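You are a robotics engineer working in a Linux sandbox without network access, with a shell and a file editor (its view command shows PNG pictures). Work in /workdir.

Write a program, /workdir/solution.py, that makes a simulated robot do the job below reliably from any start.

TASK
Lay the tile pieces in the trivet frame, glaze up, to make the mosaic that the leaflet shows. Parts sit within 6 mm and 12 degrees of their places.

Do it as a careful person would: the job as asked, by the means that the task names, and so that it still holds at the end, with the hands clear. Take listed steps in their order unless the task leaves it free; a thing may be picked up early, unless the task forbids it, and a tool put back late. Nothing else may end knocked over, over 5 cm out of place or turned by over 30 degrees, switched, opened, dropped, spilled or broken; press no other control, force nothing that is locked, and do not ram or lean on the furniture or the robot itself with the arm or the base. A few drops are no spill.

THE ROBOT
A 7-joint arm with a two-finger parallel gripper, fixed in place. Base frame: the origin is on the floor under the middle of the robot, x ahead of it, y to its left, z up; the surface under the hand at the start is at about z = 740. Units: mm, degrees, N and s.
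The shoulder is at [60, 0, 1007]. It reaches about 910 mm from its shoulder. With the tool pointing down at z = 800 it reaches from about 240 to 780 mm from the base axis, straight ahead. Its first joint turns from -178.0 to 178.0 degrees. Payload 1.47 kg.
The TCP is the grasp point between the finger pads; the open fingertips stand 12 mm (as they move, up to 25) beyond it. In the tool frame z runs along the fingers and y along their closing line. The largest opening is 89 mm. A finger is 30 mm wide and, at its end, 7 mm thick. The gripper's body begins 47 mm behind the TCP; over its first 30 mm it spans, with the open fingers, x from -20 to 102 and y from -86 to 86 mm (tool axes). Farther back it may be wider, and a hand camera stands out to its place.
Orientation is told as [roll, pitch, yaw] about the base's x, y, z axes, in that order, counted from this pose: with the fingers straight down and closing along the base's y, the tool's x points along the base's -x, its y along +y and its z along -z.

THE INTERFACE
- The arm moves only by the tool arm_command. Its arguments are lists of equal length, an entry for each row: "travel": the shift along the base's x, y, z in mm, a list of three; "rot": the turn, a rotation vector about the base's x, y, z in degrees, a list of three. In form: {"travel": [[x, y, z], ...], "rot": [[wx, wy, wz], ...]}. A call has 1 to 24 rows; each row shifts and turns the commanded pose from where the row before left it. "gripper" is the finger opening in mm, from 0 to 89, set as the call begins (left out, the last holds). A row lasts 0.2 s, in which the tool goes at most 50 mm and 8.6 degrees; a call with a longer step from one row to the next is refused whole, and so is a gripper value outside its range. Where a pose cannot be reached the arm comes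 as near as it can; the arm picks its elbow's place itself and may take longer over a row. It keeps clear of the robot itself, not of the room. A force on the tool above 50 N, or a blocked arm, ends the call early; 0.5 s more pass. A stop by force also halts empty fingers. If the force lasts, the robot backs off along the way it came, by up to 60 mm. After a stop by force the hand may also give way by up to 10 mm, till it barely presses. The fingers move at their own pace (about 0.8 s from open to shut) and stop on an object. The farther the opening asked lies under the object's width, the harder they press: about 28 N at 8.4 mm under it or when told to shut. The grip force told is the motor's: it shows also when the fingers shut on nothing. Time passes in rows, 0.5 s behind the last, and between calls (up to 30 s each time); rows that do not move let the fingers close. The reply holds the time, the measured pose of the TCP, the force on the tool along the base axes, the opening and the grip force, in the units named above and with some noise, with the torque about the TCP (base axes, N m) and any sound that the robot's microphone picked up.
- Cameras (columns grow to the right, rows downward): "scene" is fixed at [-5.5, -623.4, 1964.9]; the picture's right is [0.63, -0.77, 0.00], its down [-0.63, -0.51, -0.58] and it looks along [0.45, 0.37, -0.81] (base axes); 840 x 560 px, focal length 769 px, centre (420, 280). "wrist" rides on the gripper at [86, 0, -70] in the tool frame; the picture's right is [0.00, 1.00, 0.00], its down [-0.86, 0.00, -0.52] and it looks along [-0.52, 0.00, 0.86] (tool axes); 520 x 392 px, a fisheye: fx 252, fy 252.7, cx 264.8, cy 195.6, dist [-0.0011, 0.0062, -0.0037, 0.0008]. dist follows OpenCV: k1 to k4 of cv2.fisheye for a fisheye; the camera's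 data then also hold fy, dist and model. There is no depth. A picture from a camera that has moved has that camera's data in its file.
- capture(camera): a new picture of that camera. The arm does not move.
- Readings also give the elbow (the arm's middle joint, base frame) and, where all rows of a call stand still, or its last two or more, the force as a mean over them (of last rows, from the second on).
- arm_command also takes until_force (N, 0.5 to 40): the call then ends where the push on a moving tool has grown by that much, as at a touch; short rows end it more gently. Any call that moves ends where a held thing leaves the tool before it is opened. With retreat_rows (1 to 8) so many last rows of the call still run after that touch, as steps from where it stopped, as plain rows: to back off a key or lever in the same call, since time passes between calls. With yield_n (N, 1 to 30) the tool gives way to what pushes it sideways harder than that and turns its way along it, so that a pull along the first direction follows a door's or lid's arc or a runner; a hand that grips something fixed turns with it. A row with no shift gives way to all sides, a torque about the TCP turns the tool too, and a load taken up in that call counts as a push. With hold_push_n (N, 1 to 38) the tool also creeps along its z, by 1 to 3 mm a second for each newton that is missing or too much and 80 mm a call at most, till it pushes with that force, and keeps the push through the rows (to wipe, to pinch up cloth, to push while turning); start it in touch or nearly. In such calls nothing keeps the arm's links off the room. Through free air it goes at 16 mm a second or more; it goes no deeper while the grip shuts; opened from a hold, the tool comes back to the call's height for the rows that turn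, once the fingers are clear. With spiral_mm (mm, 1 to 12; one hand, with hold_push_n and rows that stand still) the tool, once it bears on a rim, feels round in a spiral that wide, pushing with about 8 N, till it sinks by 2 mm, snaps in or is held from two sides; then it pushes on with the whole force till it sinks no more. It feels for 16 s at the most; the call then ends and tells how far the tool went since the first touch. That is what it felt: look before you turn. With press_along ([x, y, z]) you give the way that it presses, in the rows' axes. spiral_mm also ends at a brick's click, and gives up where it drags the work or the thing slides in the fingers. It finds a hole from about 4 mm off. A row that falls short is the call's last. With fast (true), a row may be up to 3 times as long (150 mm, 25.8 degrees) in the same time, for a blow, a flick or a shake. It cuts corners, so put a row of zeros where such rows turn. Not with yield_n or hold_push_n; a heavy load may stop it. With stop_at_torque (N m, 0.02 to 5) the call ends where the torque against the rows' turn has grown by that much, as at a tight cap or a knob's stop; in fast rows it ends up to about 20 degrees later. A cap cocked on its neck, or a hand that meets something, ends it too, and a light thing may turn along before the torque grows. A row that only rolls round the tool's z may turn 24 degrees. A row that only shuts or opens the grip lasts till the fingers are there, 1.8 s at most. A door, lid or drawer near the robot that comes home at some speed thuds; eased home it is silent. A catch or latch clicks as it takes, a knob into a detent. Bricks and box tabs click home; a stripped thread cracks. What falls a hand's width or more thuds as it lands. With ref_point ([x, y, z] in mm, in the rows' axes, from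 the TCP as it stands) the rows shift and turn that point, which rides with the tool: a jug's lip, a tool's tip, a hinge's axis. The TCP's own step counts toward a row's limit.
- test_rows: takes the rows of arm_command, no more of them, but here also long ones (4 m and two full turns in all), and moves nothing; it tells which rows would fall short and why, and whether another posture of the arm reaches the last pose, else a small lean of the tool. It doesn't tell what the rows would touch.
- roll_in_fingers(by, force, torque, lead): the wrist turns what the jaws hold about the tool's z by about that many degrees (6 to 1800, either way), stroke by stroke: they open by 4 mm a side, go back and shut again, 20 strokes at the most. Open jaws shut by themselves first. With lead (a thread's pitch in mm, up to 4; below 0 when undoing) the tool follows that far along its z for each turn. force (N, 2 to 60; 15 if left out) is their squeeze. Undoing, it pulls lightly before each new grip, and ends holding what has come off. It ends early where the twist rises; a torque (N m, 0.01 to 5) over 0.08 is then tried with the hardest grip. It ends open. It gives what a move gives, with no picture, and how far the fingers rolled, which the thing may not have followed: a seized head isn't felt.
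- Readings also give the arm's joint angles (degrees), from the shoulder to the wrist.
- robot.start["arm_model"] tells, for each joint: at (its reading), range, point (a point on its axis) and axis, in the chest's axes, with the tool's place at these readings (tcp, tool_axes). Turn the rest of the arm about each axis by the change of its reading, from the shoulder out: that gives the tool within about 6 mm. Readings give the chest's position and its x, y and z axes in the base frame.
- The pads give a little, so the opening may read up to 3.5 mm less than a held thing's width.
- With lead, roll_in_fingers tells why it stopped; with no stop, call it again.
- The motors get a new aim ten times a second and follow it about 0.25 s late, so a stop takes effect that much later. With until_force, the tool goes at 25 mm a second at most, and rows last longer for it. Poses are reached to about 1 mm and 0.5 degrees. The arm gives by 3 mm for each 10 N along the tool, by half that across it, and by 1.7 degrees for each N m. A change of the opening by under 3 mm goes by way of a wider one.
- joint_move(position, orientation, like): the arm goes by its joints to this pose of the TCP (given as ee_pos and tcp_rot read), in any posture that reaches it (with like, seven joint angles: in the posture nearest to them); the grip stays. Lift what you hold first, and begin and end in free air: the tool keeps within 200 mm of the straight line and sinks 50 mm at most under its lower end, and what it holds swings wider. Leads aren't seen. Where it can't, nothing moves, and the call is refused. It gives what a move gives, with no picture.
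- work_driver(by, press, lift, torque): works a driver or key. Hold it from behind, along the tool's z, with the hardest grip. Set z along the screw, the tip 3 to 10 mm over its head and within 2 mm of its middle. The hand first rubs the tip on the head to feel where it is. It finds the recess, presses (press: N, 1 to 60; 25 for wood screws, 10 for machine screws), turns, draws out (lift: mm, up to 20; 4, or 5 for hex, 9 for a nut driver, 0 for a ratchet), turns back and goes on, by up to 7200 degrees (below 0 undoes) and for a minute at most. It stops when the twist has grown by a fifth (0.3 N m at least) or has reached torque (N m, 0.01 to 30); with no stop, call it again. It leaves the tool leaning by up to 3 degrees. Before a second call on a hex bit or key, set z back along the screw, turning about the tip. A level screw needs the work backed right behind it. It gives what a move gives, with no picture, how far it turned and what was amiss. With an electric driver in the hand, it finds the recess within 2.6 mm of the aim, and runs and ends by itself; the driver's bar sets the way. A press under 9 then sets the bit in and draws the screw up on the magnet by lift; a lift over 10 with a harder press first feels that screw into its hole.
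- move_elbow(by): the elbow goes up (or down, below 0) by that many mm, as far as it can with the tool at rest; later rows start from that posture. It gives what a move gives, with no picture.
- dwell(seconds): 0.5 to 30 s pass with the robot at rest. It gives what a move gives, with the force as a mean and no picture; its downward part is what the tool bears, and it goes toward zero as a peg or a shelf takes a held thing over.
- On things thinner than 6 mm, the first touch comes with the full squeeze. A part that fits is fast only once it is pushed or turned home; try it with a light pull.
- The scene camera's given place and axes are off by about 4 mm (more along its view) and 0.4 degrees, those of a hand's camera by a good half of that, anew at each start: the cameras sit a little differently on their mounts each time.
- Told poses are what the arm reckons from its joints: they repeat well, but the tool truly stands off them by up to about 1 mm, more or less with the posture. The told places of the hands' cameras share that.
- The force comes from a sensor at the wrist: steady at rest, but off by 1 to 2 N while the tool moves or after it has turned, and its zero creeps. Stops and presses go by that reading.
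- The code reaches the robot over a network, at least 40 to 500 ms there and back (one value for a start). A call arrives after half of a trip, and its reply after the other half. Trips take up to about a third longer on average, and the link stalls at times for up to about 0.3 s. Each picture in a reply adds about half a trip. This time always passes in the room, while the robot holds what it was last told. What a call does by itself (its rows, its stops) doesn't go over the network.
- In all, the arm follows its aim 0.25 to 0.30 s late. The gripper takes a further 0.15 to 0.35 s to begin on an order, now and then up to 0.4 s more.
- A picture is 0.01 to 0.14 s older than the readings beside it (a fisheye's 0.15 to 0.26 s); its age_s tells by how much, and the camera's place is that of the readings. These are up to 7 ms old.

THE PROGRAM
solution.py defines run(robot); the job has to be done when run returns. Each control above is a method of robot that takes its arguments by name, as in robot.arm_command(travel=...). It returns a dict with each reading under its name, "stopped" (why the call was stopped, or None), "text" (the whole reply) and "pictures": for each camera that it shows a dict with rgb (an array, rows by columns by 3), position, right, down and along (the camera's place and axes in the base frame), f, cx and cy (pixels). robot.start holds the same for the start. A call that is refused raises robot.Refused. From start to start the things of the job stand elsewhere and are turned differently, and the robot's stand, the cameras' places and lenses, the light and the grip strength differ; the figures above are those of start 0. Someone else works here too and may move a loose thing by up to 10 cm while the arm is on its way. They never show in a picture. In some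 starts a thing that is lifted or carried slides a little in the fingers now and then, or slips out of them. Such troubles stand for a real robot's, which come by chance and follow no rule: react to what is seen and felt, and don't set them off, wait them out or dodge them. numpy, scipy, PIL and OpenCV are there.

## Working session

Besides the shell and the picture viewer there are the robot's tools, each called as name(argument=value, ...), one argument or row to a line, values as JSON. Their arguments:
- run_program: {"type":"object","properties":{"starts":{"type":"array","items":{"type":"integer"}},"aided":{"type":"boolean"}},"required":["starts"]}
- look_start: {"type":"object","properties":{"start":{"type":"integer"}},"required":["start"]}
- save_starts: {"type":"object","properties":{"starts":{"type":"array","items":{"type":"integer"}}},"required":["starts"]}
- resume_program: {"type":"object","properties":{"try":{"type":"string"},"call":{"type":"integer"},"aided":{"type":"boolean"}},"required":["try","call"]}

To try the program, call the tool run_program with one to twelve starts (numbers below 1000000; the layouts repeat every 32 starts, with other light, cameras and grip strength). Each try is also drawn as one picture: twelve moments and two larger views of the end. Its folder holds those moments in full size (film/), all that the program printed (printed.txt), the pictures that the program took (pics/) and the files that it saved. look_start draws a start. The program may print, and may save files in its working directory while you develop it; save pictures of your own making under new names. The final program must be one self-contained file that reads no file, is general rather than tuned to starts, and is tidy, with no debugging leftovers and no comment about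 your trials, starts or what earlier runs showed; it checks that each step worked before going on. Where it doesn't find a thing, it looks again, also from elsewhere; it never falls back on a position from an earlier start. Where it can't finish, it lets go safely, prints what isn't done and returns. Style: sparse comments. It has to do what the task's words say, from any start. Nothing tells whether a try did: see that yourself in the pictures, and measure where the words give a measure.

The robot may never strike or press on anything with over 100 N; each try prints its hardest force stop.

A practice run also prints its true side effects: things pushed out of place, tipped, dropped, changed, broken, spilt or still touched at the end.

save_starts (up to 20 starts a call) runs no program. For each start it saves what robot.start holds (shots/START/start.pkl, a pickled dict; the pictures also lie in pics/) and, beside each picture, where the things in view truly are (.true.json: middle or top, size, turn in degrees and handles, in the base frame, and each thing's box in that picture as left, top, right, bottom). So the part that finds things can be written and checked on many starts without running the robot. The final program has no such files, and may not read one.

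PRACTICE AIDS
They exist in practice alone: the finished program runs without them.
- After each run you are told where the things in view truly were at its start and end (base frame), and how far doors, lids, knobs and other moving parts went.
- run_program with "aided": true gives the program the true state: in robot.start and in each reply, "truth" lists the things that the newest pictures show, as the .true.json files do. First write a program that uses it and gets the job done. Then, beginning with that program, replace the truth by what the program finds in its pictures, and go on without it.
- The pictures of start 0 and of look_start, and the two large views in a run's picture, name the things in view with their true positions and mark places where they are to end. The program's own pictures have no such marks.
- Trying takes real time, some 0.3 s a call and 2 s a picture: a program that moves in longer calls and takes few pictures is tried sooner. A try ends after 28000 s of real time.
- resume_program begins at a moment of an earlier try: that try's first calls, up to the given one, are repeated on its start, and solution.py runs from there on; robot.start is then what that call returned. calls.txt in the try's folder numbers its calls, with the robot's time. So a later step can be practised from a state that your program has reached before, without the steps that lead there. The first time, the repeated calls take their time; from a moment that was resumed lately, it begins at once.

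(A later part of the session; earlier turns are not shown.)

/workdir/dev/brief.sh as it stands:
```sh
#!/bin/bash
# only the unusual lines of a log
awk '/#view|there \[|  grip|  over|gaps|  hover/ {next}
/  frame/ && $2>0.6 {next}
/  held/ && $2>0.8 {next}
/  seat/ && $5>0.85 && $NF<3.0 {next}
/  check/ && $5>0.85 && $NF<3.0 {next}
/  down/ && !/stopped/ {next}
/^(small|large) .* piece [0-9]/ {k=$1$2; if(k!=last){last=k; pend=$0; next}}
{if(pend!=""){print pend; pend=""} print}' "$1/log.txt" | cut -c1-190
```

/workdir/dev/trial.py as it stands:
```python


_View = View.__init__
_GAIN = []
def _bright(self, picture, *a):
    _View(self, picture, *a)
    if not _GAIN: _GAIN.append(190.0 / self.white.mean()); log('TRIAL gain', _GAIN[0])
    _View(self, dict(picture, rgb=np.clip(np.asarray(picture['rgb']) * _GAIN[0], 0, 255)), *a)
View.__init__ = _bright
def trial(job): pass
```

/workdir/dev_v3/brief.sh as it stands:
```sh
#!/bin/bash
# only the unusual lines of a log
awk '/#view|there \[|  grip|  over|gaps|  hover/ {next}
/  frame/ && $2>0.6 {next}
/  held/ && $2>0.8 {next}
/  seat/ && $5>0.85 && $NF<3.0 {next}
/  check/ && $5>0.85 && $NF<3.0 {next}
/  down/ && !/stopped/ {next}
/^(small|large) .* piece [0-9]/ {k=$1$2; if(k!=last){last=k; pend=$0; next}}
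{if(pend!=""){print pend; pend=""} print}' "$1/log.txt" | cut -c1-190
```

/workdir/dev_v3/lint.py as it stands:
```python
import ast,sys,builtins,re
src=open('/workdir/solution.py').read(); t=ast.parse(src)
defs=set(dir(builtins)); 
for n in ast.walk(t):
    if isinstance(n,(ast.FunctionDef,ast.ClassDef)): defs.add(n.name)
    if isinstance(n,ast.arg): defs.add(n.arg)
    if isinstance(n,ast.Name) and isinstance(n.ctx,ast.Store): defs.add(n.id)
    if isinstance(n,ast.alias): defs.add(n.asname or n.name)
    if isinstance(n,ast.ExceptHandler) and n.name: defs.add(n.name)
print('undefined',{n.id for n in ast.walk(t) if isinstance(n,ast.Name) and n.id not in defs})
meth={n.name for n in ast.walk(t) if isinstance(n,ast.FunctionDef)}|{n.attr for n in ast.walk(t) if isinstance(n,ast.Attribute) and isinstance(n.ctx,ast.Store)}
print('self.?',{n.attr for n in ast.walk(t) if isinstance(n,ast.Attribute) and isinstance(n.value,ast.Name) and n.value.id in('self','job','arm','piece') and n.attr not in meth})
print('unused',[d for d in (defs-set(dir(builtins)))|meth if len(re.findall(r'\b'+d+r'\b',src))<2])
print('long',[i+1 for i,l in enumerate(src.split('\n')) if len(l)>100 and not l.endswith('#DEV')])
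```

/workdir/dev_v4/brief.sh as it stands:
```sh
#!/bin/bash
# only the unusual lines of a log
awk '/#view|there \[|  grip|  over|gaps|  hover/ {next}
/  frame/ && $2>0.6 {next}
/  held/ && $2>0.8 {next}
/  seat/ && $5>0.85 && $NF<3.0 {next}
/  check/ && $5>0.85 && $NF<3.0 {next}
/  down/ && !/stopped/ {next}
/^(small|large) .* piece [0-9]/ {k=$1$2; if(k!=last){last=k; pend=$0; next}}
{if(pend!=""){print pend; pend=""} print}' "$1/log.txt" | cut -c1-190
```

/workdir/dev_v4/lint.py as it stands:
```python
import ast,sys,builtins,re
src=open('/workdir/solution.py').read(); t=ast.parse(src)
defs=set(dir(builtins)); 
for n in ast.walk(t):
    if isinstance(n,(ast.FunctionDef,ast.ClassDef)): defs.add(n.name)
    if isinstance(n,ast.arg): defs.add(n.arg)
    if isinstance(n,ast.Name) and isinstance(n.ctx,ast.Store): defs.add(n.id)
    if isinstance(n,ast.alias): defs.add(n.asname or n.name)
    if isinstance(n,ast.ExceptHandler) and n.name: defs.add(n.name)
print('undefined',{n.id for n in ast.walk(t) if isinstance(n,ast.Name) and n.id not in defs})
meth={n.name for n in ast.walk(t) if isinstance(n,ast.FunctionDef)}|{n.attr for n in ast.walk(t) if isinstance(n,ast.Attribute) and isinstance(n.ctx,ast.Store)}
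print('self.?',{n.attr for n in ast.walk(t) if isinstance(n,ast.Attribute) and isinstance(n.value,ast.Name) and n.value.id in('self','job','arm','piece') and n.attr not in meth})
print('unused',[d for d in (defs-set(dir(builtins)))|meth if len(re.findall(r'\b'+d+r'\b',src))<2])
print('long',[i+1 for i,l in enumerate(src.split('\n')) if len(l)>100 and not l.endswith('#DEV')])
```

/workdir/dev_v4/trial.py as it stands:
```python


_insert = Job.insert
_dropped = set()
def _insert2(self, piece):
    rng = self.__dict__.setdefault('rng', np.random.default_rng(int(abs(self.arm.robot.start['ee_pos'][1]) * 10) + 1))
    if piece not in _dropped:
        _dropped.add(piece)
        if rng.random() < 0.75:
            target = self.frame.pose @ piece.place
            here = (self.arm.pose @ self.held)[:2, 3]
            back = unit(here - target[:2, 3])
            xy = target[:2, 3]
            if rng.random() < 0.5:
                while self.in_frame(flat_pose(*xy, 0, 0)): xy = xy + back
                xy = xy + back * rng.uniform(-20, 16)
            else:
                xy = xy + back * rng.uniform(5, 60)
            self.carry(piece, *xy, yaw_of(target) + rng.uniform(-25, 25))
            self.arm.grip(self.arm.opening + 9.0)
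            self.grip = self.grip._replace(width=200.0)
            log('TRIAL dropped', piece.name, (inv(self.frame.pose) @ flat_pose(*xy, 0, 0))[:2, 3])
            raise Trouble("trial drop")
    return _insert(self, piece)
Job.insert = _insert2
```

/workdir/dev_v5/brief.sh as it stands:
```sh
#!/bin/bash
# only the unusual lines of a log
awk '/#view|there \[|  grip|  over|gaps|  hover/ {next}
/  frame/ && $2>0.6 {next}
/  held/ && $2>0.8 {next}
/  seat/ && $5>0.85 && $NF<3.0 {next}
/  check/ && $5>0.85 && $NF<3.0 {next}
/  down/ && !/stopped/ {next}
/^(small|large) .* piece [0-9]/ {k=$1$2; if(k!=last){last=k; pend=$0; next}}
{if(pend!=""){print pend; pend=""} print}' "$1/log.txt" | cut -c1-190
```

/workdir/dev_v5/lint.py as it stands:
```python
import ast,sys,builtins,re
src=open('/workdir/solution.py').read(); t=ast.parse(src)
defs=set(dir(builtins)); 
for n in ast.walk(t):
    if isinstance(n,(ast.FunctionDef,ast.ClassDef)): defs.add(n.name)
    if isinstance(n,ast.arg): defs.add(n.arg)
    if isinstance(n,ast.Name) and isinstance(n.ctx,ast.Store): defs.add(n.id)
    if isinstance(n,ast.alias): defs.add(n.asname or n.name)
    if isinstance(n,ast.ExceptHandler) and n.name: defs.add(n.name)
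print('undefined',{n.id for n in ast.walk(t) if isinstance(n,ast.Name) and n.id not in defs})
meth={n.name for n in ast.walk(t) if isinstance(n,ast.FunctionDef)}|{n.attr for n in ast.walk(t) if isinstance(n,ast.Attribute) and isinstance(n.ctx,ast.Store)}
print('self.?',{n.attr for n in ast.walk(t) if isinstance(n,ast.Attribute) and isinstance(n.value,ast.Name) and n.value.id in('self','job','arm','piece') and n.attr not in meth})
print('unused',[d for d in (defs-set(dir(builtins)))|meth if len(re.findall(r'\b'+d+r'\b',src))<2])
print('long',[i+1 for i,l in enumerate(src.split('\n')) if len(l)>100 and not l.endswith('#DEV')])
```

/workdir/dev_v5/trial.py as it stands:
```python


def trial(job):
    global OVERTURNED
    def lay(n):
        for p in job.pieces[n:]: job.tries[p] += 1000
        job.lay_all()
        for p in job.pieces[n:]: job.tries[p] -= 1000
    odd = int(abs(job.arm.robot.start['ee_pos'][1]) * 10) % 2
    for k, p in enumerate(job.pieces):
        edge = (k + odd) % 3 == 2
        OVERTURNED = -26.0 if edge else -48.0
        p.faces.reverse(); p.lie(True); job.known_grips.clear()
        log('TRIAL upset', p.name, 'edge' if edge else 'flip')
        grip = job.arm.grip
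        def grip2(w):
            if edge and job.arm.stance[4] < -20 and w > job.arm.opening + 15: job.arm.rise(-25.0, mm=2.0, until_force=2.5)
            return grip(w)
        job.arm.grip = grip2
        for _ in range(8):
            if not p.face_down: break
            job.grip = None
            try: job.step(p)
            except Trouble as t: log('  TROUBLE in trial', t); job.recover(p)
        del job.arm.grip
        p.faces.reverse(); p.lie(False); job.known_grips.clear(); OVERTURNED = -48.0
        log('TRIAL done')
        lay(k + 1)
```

run_program(
  starts=[47,13,35,36],
  aided=true,
)

```text
start 47: the program ran to its end; ended at 1078 s after 570 calls; force stops 0; side effects: none; picture: runs/023_start47/film.png
truly, at the start (base frame, mm): trivet frame middle [597.0, 28.0, 749.0], turned -91.0 degrees; small tile piece middle [609.0, 186.0, 745.0], turned -83.0 degrees; small tile piece middle [456.0, -163.0, 745.0], turned -50.0 degrees; small tile piece middle [384.0, -37.0, 745.0], turned -100.0 degrees; small tile piece middle [733.0, 81.0, 745.0], turned 113.0 degrees; small tile piece middle [661.0, -332.0, 745.0], turned -119.0 degrees; small tile piece middle [476.0, 285.0, 745.0], turned -151.0 degrees; small tile piece middle [486.0, 199.0, 745.0], turned -73.0 degrees; large tile piece middle [772.0, 304.0, 745.0], turned -2.0 degrees; large tile piece middle [671.0, -167.0, 745.0], turned 79.0 degrees; large tile piece middle [580.0, -162.0, 745.0], turned -134.0 degrees; large tile piece middle [755.0, 156.0, 745.0], turned -96.0 degrees; large tile piece middle [367.0, 54.0, 745.0], turned 48.0 degrees; large tile piece middle [763.0, -282.0, 745.0], turned 10.0 degrees; large tile piece middle [527.0, -263.0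, 745.0], turned -56.0 degrees
truly, at the end (base frame, mm): trivet frame middle [597.0, 28.0, 749.0], turned -91.0 degrees; small tile piece middle [646.0, -44.0, 757.0], turned -91.0 degrees; small tile piece middle [639.0, -10.0, 757.0], turned -91.0 degrees; small tile piece middle [637.0, 99.0, 757.0], turned -90.0 degrees; small tile piece middle [635.0, 17.0, 757.0], turned -90.0 degrees; small tile piece middle [551.0, 47.0, 757.0], turned -91.0 degrees; small tile piece middle [561.0, -41.0, 757.0], turned -90.0 degrees; small tile piece middle [598.0, 92.0, 757.0], turned -90.0 degrees; large tile piece middle [583.0, 41.0, 757.0], turned -90.0 degrees; large tile piece middle [648.0, 63.0, 757.0], turned -92.0 degrees; large tile piece middle [546.0, -4.0, 757.0], turned -92.0 degrees; large tile piece middle [589.0, -4.0, 757.0], turned -90.0 degrees; large tile piece middle [557.0, 94.0, 757.0], turned -92.0 degrees; large tile piece middle [610.0, -39.0, 757.0], turned -92.0 degrees; large tile piece middle [615.0, 55.0, 757.0], turned -91.0 degrees
14 of 14 pieces lie in their places.
time 1078.3 views 158 troubles 3

start 13: the program ran to its end; ended at 509 s after 329 calls; force stops 0; side effects: none; picture: runs/023_start13/film.png
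truly, at the start (base frame, mm): trivet frame middle [628.0, 64.0, 749.0], turned -92.0 degrees; small tile piece middle [586.0, 228.0, 745.0], turned 84.0 degrees; small tile piece middle [771.0, -32.0, 745.0], turned 103.0 degrees; small tile piece middle [705.0, -103.0, 745.0], turned 135.0 degrees; small tile piece middle [484.0, 222.0, 745.0], turned 57.0 degrees; small tile piece middle [501.0, 74.0, 745.0], turned -72.0 degrees; small tile piece middle [507.0, 380.0, 745.0], turned -177.0 degrees; small tile piece middle [853.0, 324.0, 745.0], turned -99.0 degrees; large tile piece middle [341.0, 365.0, 745.0], turned 78.0 degrees; large tile piece middle [656.0, -348.0, 745.0], turned 38.0 degrees; large tile piece middle [748.0, -187.0, 745.0], turned 71.0 degrees; large tile piece middle [736.0, 342.0, 745.0], turned 17.0 degrees; large tile piece middle [691.0, 215.0, 745.0], turned -146.0 degrees; large tile piece middle [457.0, -19.0, 745.0], turned -40.0 degrees; large tile piece middle [367.0, -46.0, 745.0], turned -154.0 degrees; knurled valve nut middle [515.0, 475.0, 747.0], turned -90.0 degrees
truly, at the end (base frame, mm): trivet frame middle [628.0, 64.0, 749.0], turned -92.0 degrees; small tile piece middle [676.0, -10.0, 757.0], turned -92.0 degrees; small tile piece middle [669.0, 26.0, 757.0], turned -93.0 degrees; small tile piece middle [670.0, 136.0, 757.0], turned -92.0 degrees; small tile piece middle [667.0, 51.0, 757.0], turned -93.0 degrees; small tile piece middle [580.0, 85.0, 757.0], turned -92.0 degrees; small tile piece middle [590.0, -5.0, 757.0], turned -92.0 degrees; small tile piece middle [627.0, 132.0, 757.0], turned -93.0 degrees; large tile piece middle [614.0, 78.0, 757.0], turned -92.0 degrees; large tile piece middle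 [679.0, 98.0, 757.0], turned -94.0 degrees; large tile piece middle [578.0, 33.0, 757.0], turned -91.0 degrees; large tile piece middle [620.0, 31.0, 757.0], turned -91.0 degrees; large tile piece middle [589.0, 130.0, 757.0], turned -93.0 degrees; large tile piece middle [639.0, -3.0, 757.0], turned -91.0 degrees; large tile piece middle [645.0, 91.0, 757.0], turned -93.0 degrees
14 of 14 pieces lie in their places.
time 509.1 views 93 troubles 2

start 35: the program ran to its end; ended at 537 s after 316 calls; force stops 0; side effects: none; picture: runs/023_start35/film.png
truly, at the start (base frame, mm): trivet frame middle [587.0, -72.0, 749.0], turned -178.0 degrees; small tile piece middle [431.0, 107.0, 745.0], turned -121.0 degrees; small tile piece middle [529.0, -256.0, 745.0], turned 65.0 degrees; small tile piece middle [746.0, -48.0, 745.0], turned -180.0 degrees; small tile piece middle [604.0, 233.0, 745.0], turned -9.0 degrees; small tile piece middle [436.0, -183.0, 745.0], turned -41.0 degrees; small tile piece middle [533.0, 66.0, 745.0], turned -71.0 degrees; small tile piece middle [702.0, 227.0, 745.0], turned -126.0 degrees; large tile piece middle [438.0, 359.0, 745.0], turned 103.0 degrees; large tile piece middle [680.0, -229.0, 745.0], turned -131.0 degrees; large tile piece middle [815.0, -273.0, 745.0], turned -68.0 degrees; large tile piece middle [541.0, 318.0, 745.0], turned -94.0 degrees; large tile piece middle [535.0, 187.0, 745.0], turned 75.0 degrees; large tile piece middle [726.0, 124.0, 745.0], turned -105.0 degrees; large tile piece middle [533.0, -380.0, 745.0], turned 84.0 degrees
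truly, at the end (base frame, mm): trivet frame middle [587.0, -72.0, 749.0], turned -178.0 degrees; small tile piece middle [519.0, -125.0, 757.0], turned -177.0 degrees; small tile piece middle [554.0, -115.0, 757.0], turned -178.0 degrees; small tile piece middle [663.0, -108.0, 757.0], turned -179.0 degrees; small tile piece middle [579.0, -111.0, 757.0], turned -178.0 degrees; small tile piece middle [604.0, -23.0, 757.0], turned -177.0 degrees; small tile piece middle [517.0, -38.0, 757.0], turned -176.0 degrees; small tile piece middle [655.0, -65.0, 757.0], turned -176.0 degrees; large tile piece middle [600.0, -57.0, 757.0], turned -178.0 degrees; large tile piece middle [626.0, -121.0, 757.0], turned -178.0 degrees; large tile piece middle [554.0, -23.0, 757.0], turned -179.0 degrees; large tile piece middle [555.0, -66.0, 757.0], turned -178.0 degrees; large tile piece middle [651.0, -26.0, 757.0], turned -177.0 degrees; large tile piece middle [522.0, -88.0, 757.0], turned -177.0 degrees; large tile piece middle [618.0, -86.0, 757.0], turned -177.0 degrees
14 of 14 pieces lie in their places.
time 536.7 views 89 troubles 1

start 36: the program ran to its end; ended at 460 s after 303 calls; force stops 0; side effects: none; picture: runs/023_start36/film.png
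truly, at the start (base frame, mm): trivet frame middle [611.0, -53.0, 749.0], turned -88.0 degrees; small tile piece middle [440.0, -112.0, 745.0], turned 122.0 degrees; small tile piece middle [533.0, -246.0, 745.0], turned 171.0 degrees; small tile piece middle [582.0, 109.0, 745.0], turned 145.0 degrees; small tile piece middle [739.0, 227.0, 745.0], turned -99.0 degrees; small tile piece middle [696.0, -383.0, 745.0], turned 75.0 degrees; small tile piece middle [505.0, 94.0, 745.0], turned 96.0 degrees; small tile piece middle [678.0, 114.0, 745.0], turned -143.0 degrees; large tile piece middle [590.0, 251.0, 745.0], turned 86.0 degrees; large tile piece middle [619.0, -364.0, 745.0], turned -141.0 degrees; large tile piece middle [731.0, -233.0, 745.0], turned 113.0 degrees; large tile piece middle [769.0, 108.0, 745.0], turned -72.0 degrees; large tile piece middle [376.0, 216.0, 745.0], turned 99.0 degrees; large tile piece middle [748.0, 5.0, 745.0], turned 37.0 degrees; large tile piece middle [617.0, -205.0, 745.0], turned -3.0 degrees; spout middle [677.0, 375.0, 826.0], turned 0.0 degrees
truly, at the end (base frame, mm): trivet frame middle [611.0, -53.0, 749.0], turned -88.0 degrees; small tile piece middle [664.0, -122.0, 757.0], turned -88.0 degrees; small tile piece middle [655.0, -88.0, 757.0], turned -88.0 degrees; small tile piece middle [647.0, 22.0, 757.0], turned -88.0 degrees; small tile piece middle [651.0, -61.0, 757.0], turned -88.0 degrees; small tile piece middle [562.0, -36.0, 757.0], turned -86.0 degrees; small tile piece middle [577.0, -123.0, 757.0], turned -86.0 degrees; small tile piece middle [602.0, 15.0, 757.0], turned -87.0 degrees; large tile piece middle [596.0, -40.0, 757.0], turned -86.0 degrees; large tile piece middle [659.0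, -15.0, 757.0], turned -88.0 degrees; large tile piece middle [561.0, -86.0, 757.0], turned -88.0 degrees; large tile piece middle [605.0, -85.0, 757.0], turned -87.0 degrees; large tile piece middle [566.0, 10.0, 757.0], turned -87.0 degrees; large tile piece middle [627.0, -119.0, 757.0], turned -88.0 degrees; large tile piece middle [625.0, -22.0, 757.0], turned -87.0 degrees; knurled valve nut middle [515.0, 375.0, 747.0], turned -90.0 degrees
14 of 14 pieces lie in their places.
time 460.3 views 84 troubles 0
```

```bash
cd /workdir && dev/brief.sh runs/023_start47 | cut -c1-140 | head -90; for s in 13 35; do echo == $s; grep -B5 -A6 TROUBLE runs/023_start$s/log.txt | grep -v '#view\|gaps' | cut -c1-150; done
```

```text
TRIAL gain 1.61
  find [403 53 0 0] [[597.45 30.89] [576.95 11.81] [663.62 469.15] [718.09 470.38]]
touch 739.44 [-0.20 0.00 0.50]
calib 0.77 [597.76 28.92 739.44] -91.13
missing [large white piece]
  examine [[0.84 False 529.41 -259.61 751.90 8.27] [0.83 False 529.43 -259.61 751.88 8.14] [0.82 False 528.08 -261.34 751.30 4.96] [0.83 Fal
small yellow piece 127.50
  doubt large red piece 1.00 0.26
small yellow piece 132.90
small red piece 160.70
  seat small red piece 0.84 drift [0.24 0.43] 1.31 off 1.12
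  examine [[0.86 False 650.18 -43.18 761.42 2.95] [0.89 False 650.16 -43.23 761.49 2.88]]
small white piece 189.50
  seat small white piece 0.73 drift [1.07 0.47] 0.31 off 1.60
  examine [[0.91 False 640.66 -11.07 762.58 3.44]]
small blue piece 217.50
  TROUBLE stopped in row 9: the held thing left the tool; the commanded pose is now the measured one
small blue piece 235.20
  seat small blue piece 0.43 drift [-3.82 -8.84] 18.78 off 96.61
  examine [[0.84 False 702.76 56.47 753.63 38.01] [0.84 False 702.74 56.45 753.69 37.87] [0.84 False 702.76 56.46 753.65 37.84]]
small blue piece 239.90
  aside 645.00 285.00 None [-0.20 -0.10 -0.30]
small blue piece 275.60
  held 0.60 0.52 [-0.41 -0.78 -0.21] [0.02 0.05 -0.30] slope 0.14
  aside 645.00 285.00 None [0.00 0.00 -0.30]
small blue piece 308.10
large white piece 335.20
  aside 450.00 -330.00 None [0.10 0.10 -0.40]
large white piece 360.60
large white piece 363.50
  examine [[0.86 False 453.45 -331.76 751.01 2.45] [0.86 False 453.43 -331.77 750.99 2.50] [0.86 False 453.46 -331.75 751.01 2.54] [0.86 Fal
large white piece 368.60
  seat large white piece 0.56 drift [0.27 1.42] -0.08 off 2.81
  examine [[0.91 False 616.86 54.49 762.57 2.52]]
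large white piece 403.90
  slide large white piece [-1.42 0.10] 0.66 [628.26 55.60 788.97 5.59 8.00] 0.00 True [-0.16 -0.20 -1.27 0.02 -0.40] [0.20 -0.10 0.30]
  slid [-1.66 -0.70 2.93 1.03 -0.20]
  seat large white piece 0.48 drift [0.04 -0.22] -0.19 off 1.66
  examine [[0.92 False 615.29 54.50 762.41 3.09]]
large white piece 424.00
  push large white piece [586.32 72.76] [0.97 -0.24] 2.50 [577.50 84.38 784.25 112.87 8.00] False [0.40 0.42 -1.85 0.04 0.00] [0.10 -0.20 -0
  pushed False [6.80 -2.18 0.25 0.04 0.00] [-0.20 0.20 0.10]
  seat large white piece 0.86 drift [0.58 0.29] 2.33 off 3.22
large yellow piece 472.90
large yellow piece 476.10
  examine [[0.81 False 751.98 158.67 750.52 3.42] [0.82 False 751.94 158.71 750.58 3.59] [0.82 False 751.88 158.74 750.61 3.79] [0.93 False 
large yellow piece 480.30
  aside 645.00 285.00 None [0.00 0.00 -0.30]
large yellow piece 512.80
large red piece 574.50
  examine [[0.84 False 372.39 51.89 749.64 1.02]]
large red piece 580.70
large orange piece 627.90
  TROUBLE the arm fell short
large orange piece 634.20
  examine [[0.85 False 774.35 301.94 751.91 2.48] [0.85 False 774.39 301.88 751.99 3.22] [0.85 False 774.29 301.91 751.99 2.48] [0.85 False 
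large orange piece 641.10
  seat large orange piece 0.78 drift [0.33 1.07] 1.70 off 1.57
  examine [[0.89 False 581.12 39.61 762.36 1.79]]
small orange piece 689.90
  held 0.56 0.51 [-0.57 0.12 0.06] [0.00 -0.22 0.35] slope 0.31
  aside 375.00 285.00 None [-0.30 0.10 -0.30]
small orange piece 717.60
  seat small orange piece 0.83 drift [0.18 2.74] 1.59 off 3.56
  examine [[0.88 False 560.41 -43.21 762.48 1.54] [0.88 False 560.39 -43.21 762.47 1.54] [0.88 False 560.40 -43.20 762.48 1.54] [0.88 False 
small green piece 781.20
  seat small green piece 0.98 drift [-0.70 2.30] 2.54 off 3.92
  check small yellow piece 0.79 0.40 off 1.68
  check large white piece 0.65 3.33 off 3.96
  check large orange piece 0.80 0.19 off 1.73
  check small orange piece 0.91 0.61 off 3.41
  check small green piece 0.68 1.32 off 2.65
small yellow piece 817.50
  update small red piece 1.00 [1.01 -0.09] 1.07
  update large teal piece 0.97 [1.11 -0.55] 1.21
  seat small yellow piece 0.62 drift [1.17 -0.74] 1.48 off 3.41
  examine [[0.88 False 642.38 103.40 762.67 3.03] [0.88 False 642.41 103.38 762.77 3.00] [0.89 False 642.32 103.50 762.61 3.65]]
small yellow piece 823.60
  slide small yellow piece [-1.80 0.96] -0.95 [653.69 105.38 789.14 10.07 8.00] 0.00 True [-1.19 -0.28 -0.84 0.05 0.00] [0.00 -0.20 0.60]
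  slid [-2.29 0.82 2.96 -0.97 0.00]
  update small red piece 1.00 [-0.65 -0.08] -1.24
  seat small yellow piece 0.64 drift [0.46 0.01] 1.59 off 1.41
  examine [[0.79 False 640.98 103.84 762.64 3.40] [0.79 False 640.98 103.85 762.66 3.28]]
small yellow piece 845.00
  push small yellow piece [656.03 115.75] [-0.89 -0.46] 2.50 [670.82 119.77 789.25 10.99 8.00] False [0.28 0.73 -0.85 0.12 0.10] [0.50 0.60 
  pushed False [-6.22 -2.77 -0.45 0.12 0.10] [0.10 0.00 0.00]
  seat small yellow piece 0.70 drift [0.89 -1.91] -0.10 off 2.77
  examine [[0.80 False 639.19 102.86 762.27 2.17] [0.80 False 639.19 102.85 762.28 2.19] [0.80 False 639.18 102.86 762.27 2.06]]
large white piece 873.00
  update small red piece 1.00 [-1.00 -0.07] 0.10
== 13
  hover [835.61 327.00 767.85 -9.35 50.00] 41.54 False 3.20 fit 1.00 True [0.32 0.16]
  there [0.75 0.47 0.05 -0.26 -0.20]
  grip 0.06 20.30 [0.85 0.07 -0.05 0.24 -0.20] [0.20 0.10 1.10]
  held 0.97 0.80 [0.67 -0.19 -0.37] [-0.01 0.20 -0.33] slope 0.16
  TROUBLE stopped in row 7: the held thing left the tool; the commanded pose is now the measured one
small teal piece 239.80
  examine [[0.96 False 788.01 309.02 749.40 1.76]]
--
  hover [628.10 313.52 768.58 -6.47 0.00] 41.54 True 0.24 fit 1.00 True [0.54 0.01]
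  there [-0.02 -0.15 0.02 0.06 -0.10]
  grip 0.06 20.70 [-0.02 -0.05 0.22 -0.44 0.00] [0.20 0.60 0.50]
  TROUBLE stopped in row 6: the held thing left the tool; the commanded pose is now the measured one
small teal piece 286.20
  examine [[1.00 False 628.00 315.20 750.75 1.58]]
small teal piece 289.50
== 35
  hover [524.06 -253.70 768.99 -89.97 0.00] 43.37 True 0.00 fit 1.00 True [0.24 0.35]
  there [-0.35 0.51 0.01 0.22 0.10]
  grip -11.37 0.00 [-0.35 0.51 0.11 -0.28 0.10] [-0.10 -0.20 0.00]
  TROUBLE the fingers shut on nothing
small white piece 157.30
  examine [[1.00 False 433.40 -269.55 751.18 1.09]]
```

```bash
cd /workdir && cp dev/trial.py dev/trial_bright.py && ./build.sh final && python dev/lint.py; grep -n 'log(\|dump\|trial\|DEV\|truth\|open(\|pickle\|print(' solution.py; grep -n '#' solution.py | grep -v -- '-----'; awk 'length>100' solution.py; python -m pyflakes solution.py 2>&1 | head; tail -45 solution.py; cp solution.py final_v1.py
```

```text
1911 solution.py
undefined set()
self.? set()
unused []
long []
916:    def is_open(self, point):
1405:                 if not self.is_twin(piece, pose) and self.room.is_open(pose[:3, 3])]
1895:        print(f"Not done: no piece is laid, as {amiss}.")
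1907:        print(f"Not done: the last look at the mosaic ({amiss}).")
1910:            print(f"Not done: the {piece.name} ({job.amiss.get(piece, 'it does not sit right')}).")
1911:    print(f"{len(job.laid())} of {len(job.pieces)} pieces lie in their places.")
14:# The leaflet's view from above, about the frame's middle, in the order of its steps.
588:    high = high + 16.0 * (rgb[..., 0] > 244.0)  # overexposed reds turn yellowish
705:        # The bars are rounded, so their edges show a little off the corners.
864:# Ways across the table: added height, least and most distance from the shoulder, share of tilt.
python3.13: No module named pyflakes
            except Trouble as trouble:
                self.amiss[piece] = str(trouble)
                self.tries[piece] += 6 * (self.amiss[piece] == "it is not in sight")
                self.recover(piece)

    def withdraw(self):
        self.arm.tidy_posture()
        try:
            self.travel(stance((450.0, 0.0, self.table + 220.0), 0.0, 0.0), MAX_OPENING)
        except Trouble:
            self.arm.rise(60.0, mm=10.0, until_force=8.0)


def attempt(action, times):
    """Repeats the action until it goes through; returns what was amiss if it never does."""
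    amiss = None
    for _ in range(times):
        try:
            return action()
        except Trouble as trouble:
            amiss = str(trouble)
    return amiss


def run(robot):
    job = Job(robot)
    amiss = attempt(job.get_bearings, 3)
    if amiss:
        print(f"Not done: no piece is laid, as {amiss}.")
        job.withdraw()
        return
    job.lay_all()
    for _ in range(3):
        job.touched = False
        amiss = attempt(job.check, 2)
        job.lay_all()
        if not job.touched:
            break
    job.withdraw()
    if amiss:
        print(f"Not done: the last look at the mosaic ({amiss}).")
    for piece in job.pieces:
        if piece.seat is None:
            print(f"Not done: the {piece.name} ({job.amiss.get(piece, 'it does not sit right')}).")
    print(f"{len(job.laid())} of {len(job.pieces)} pieces lie in their places.")
```

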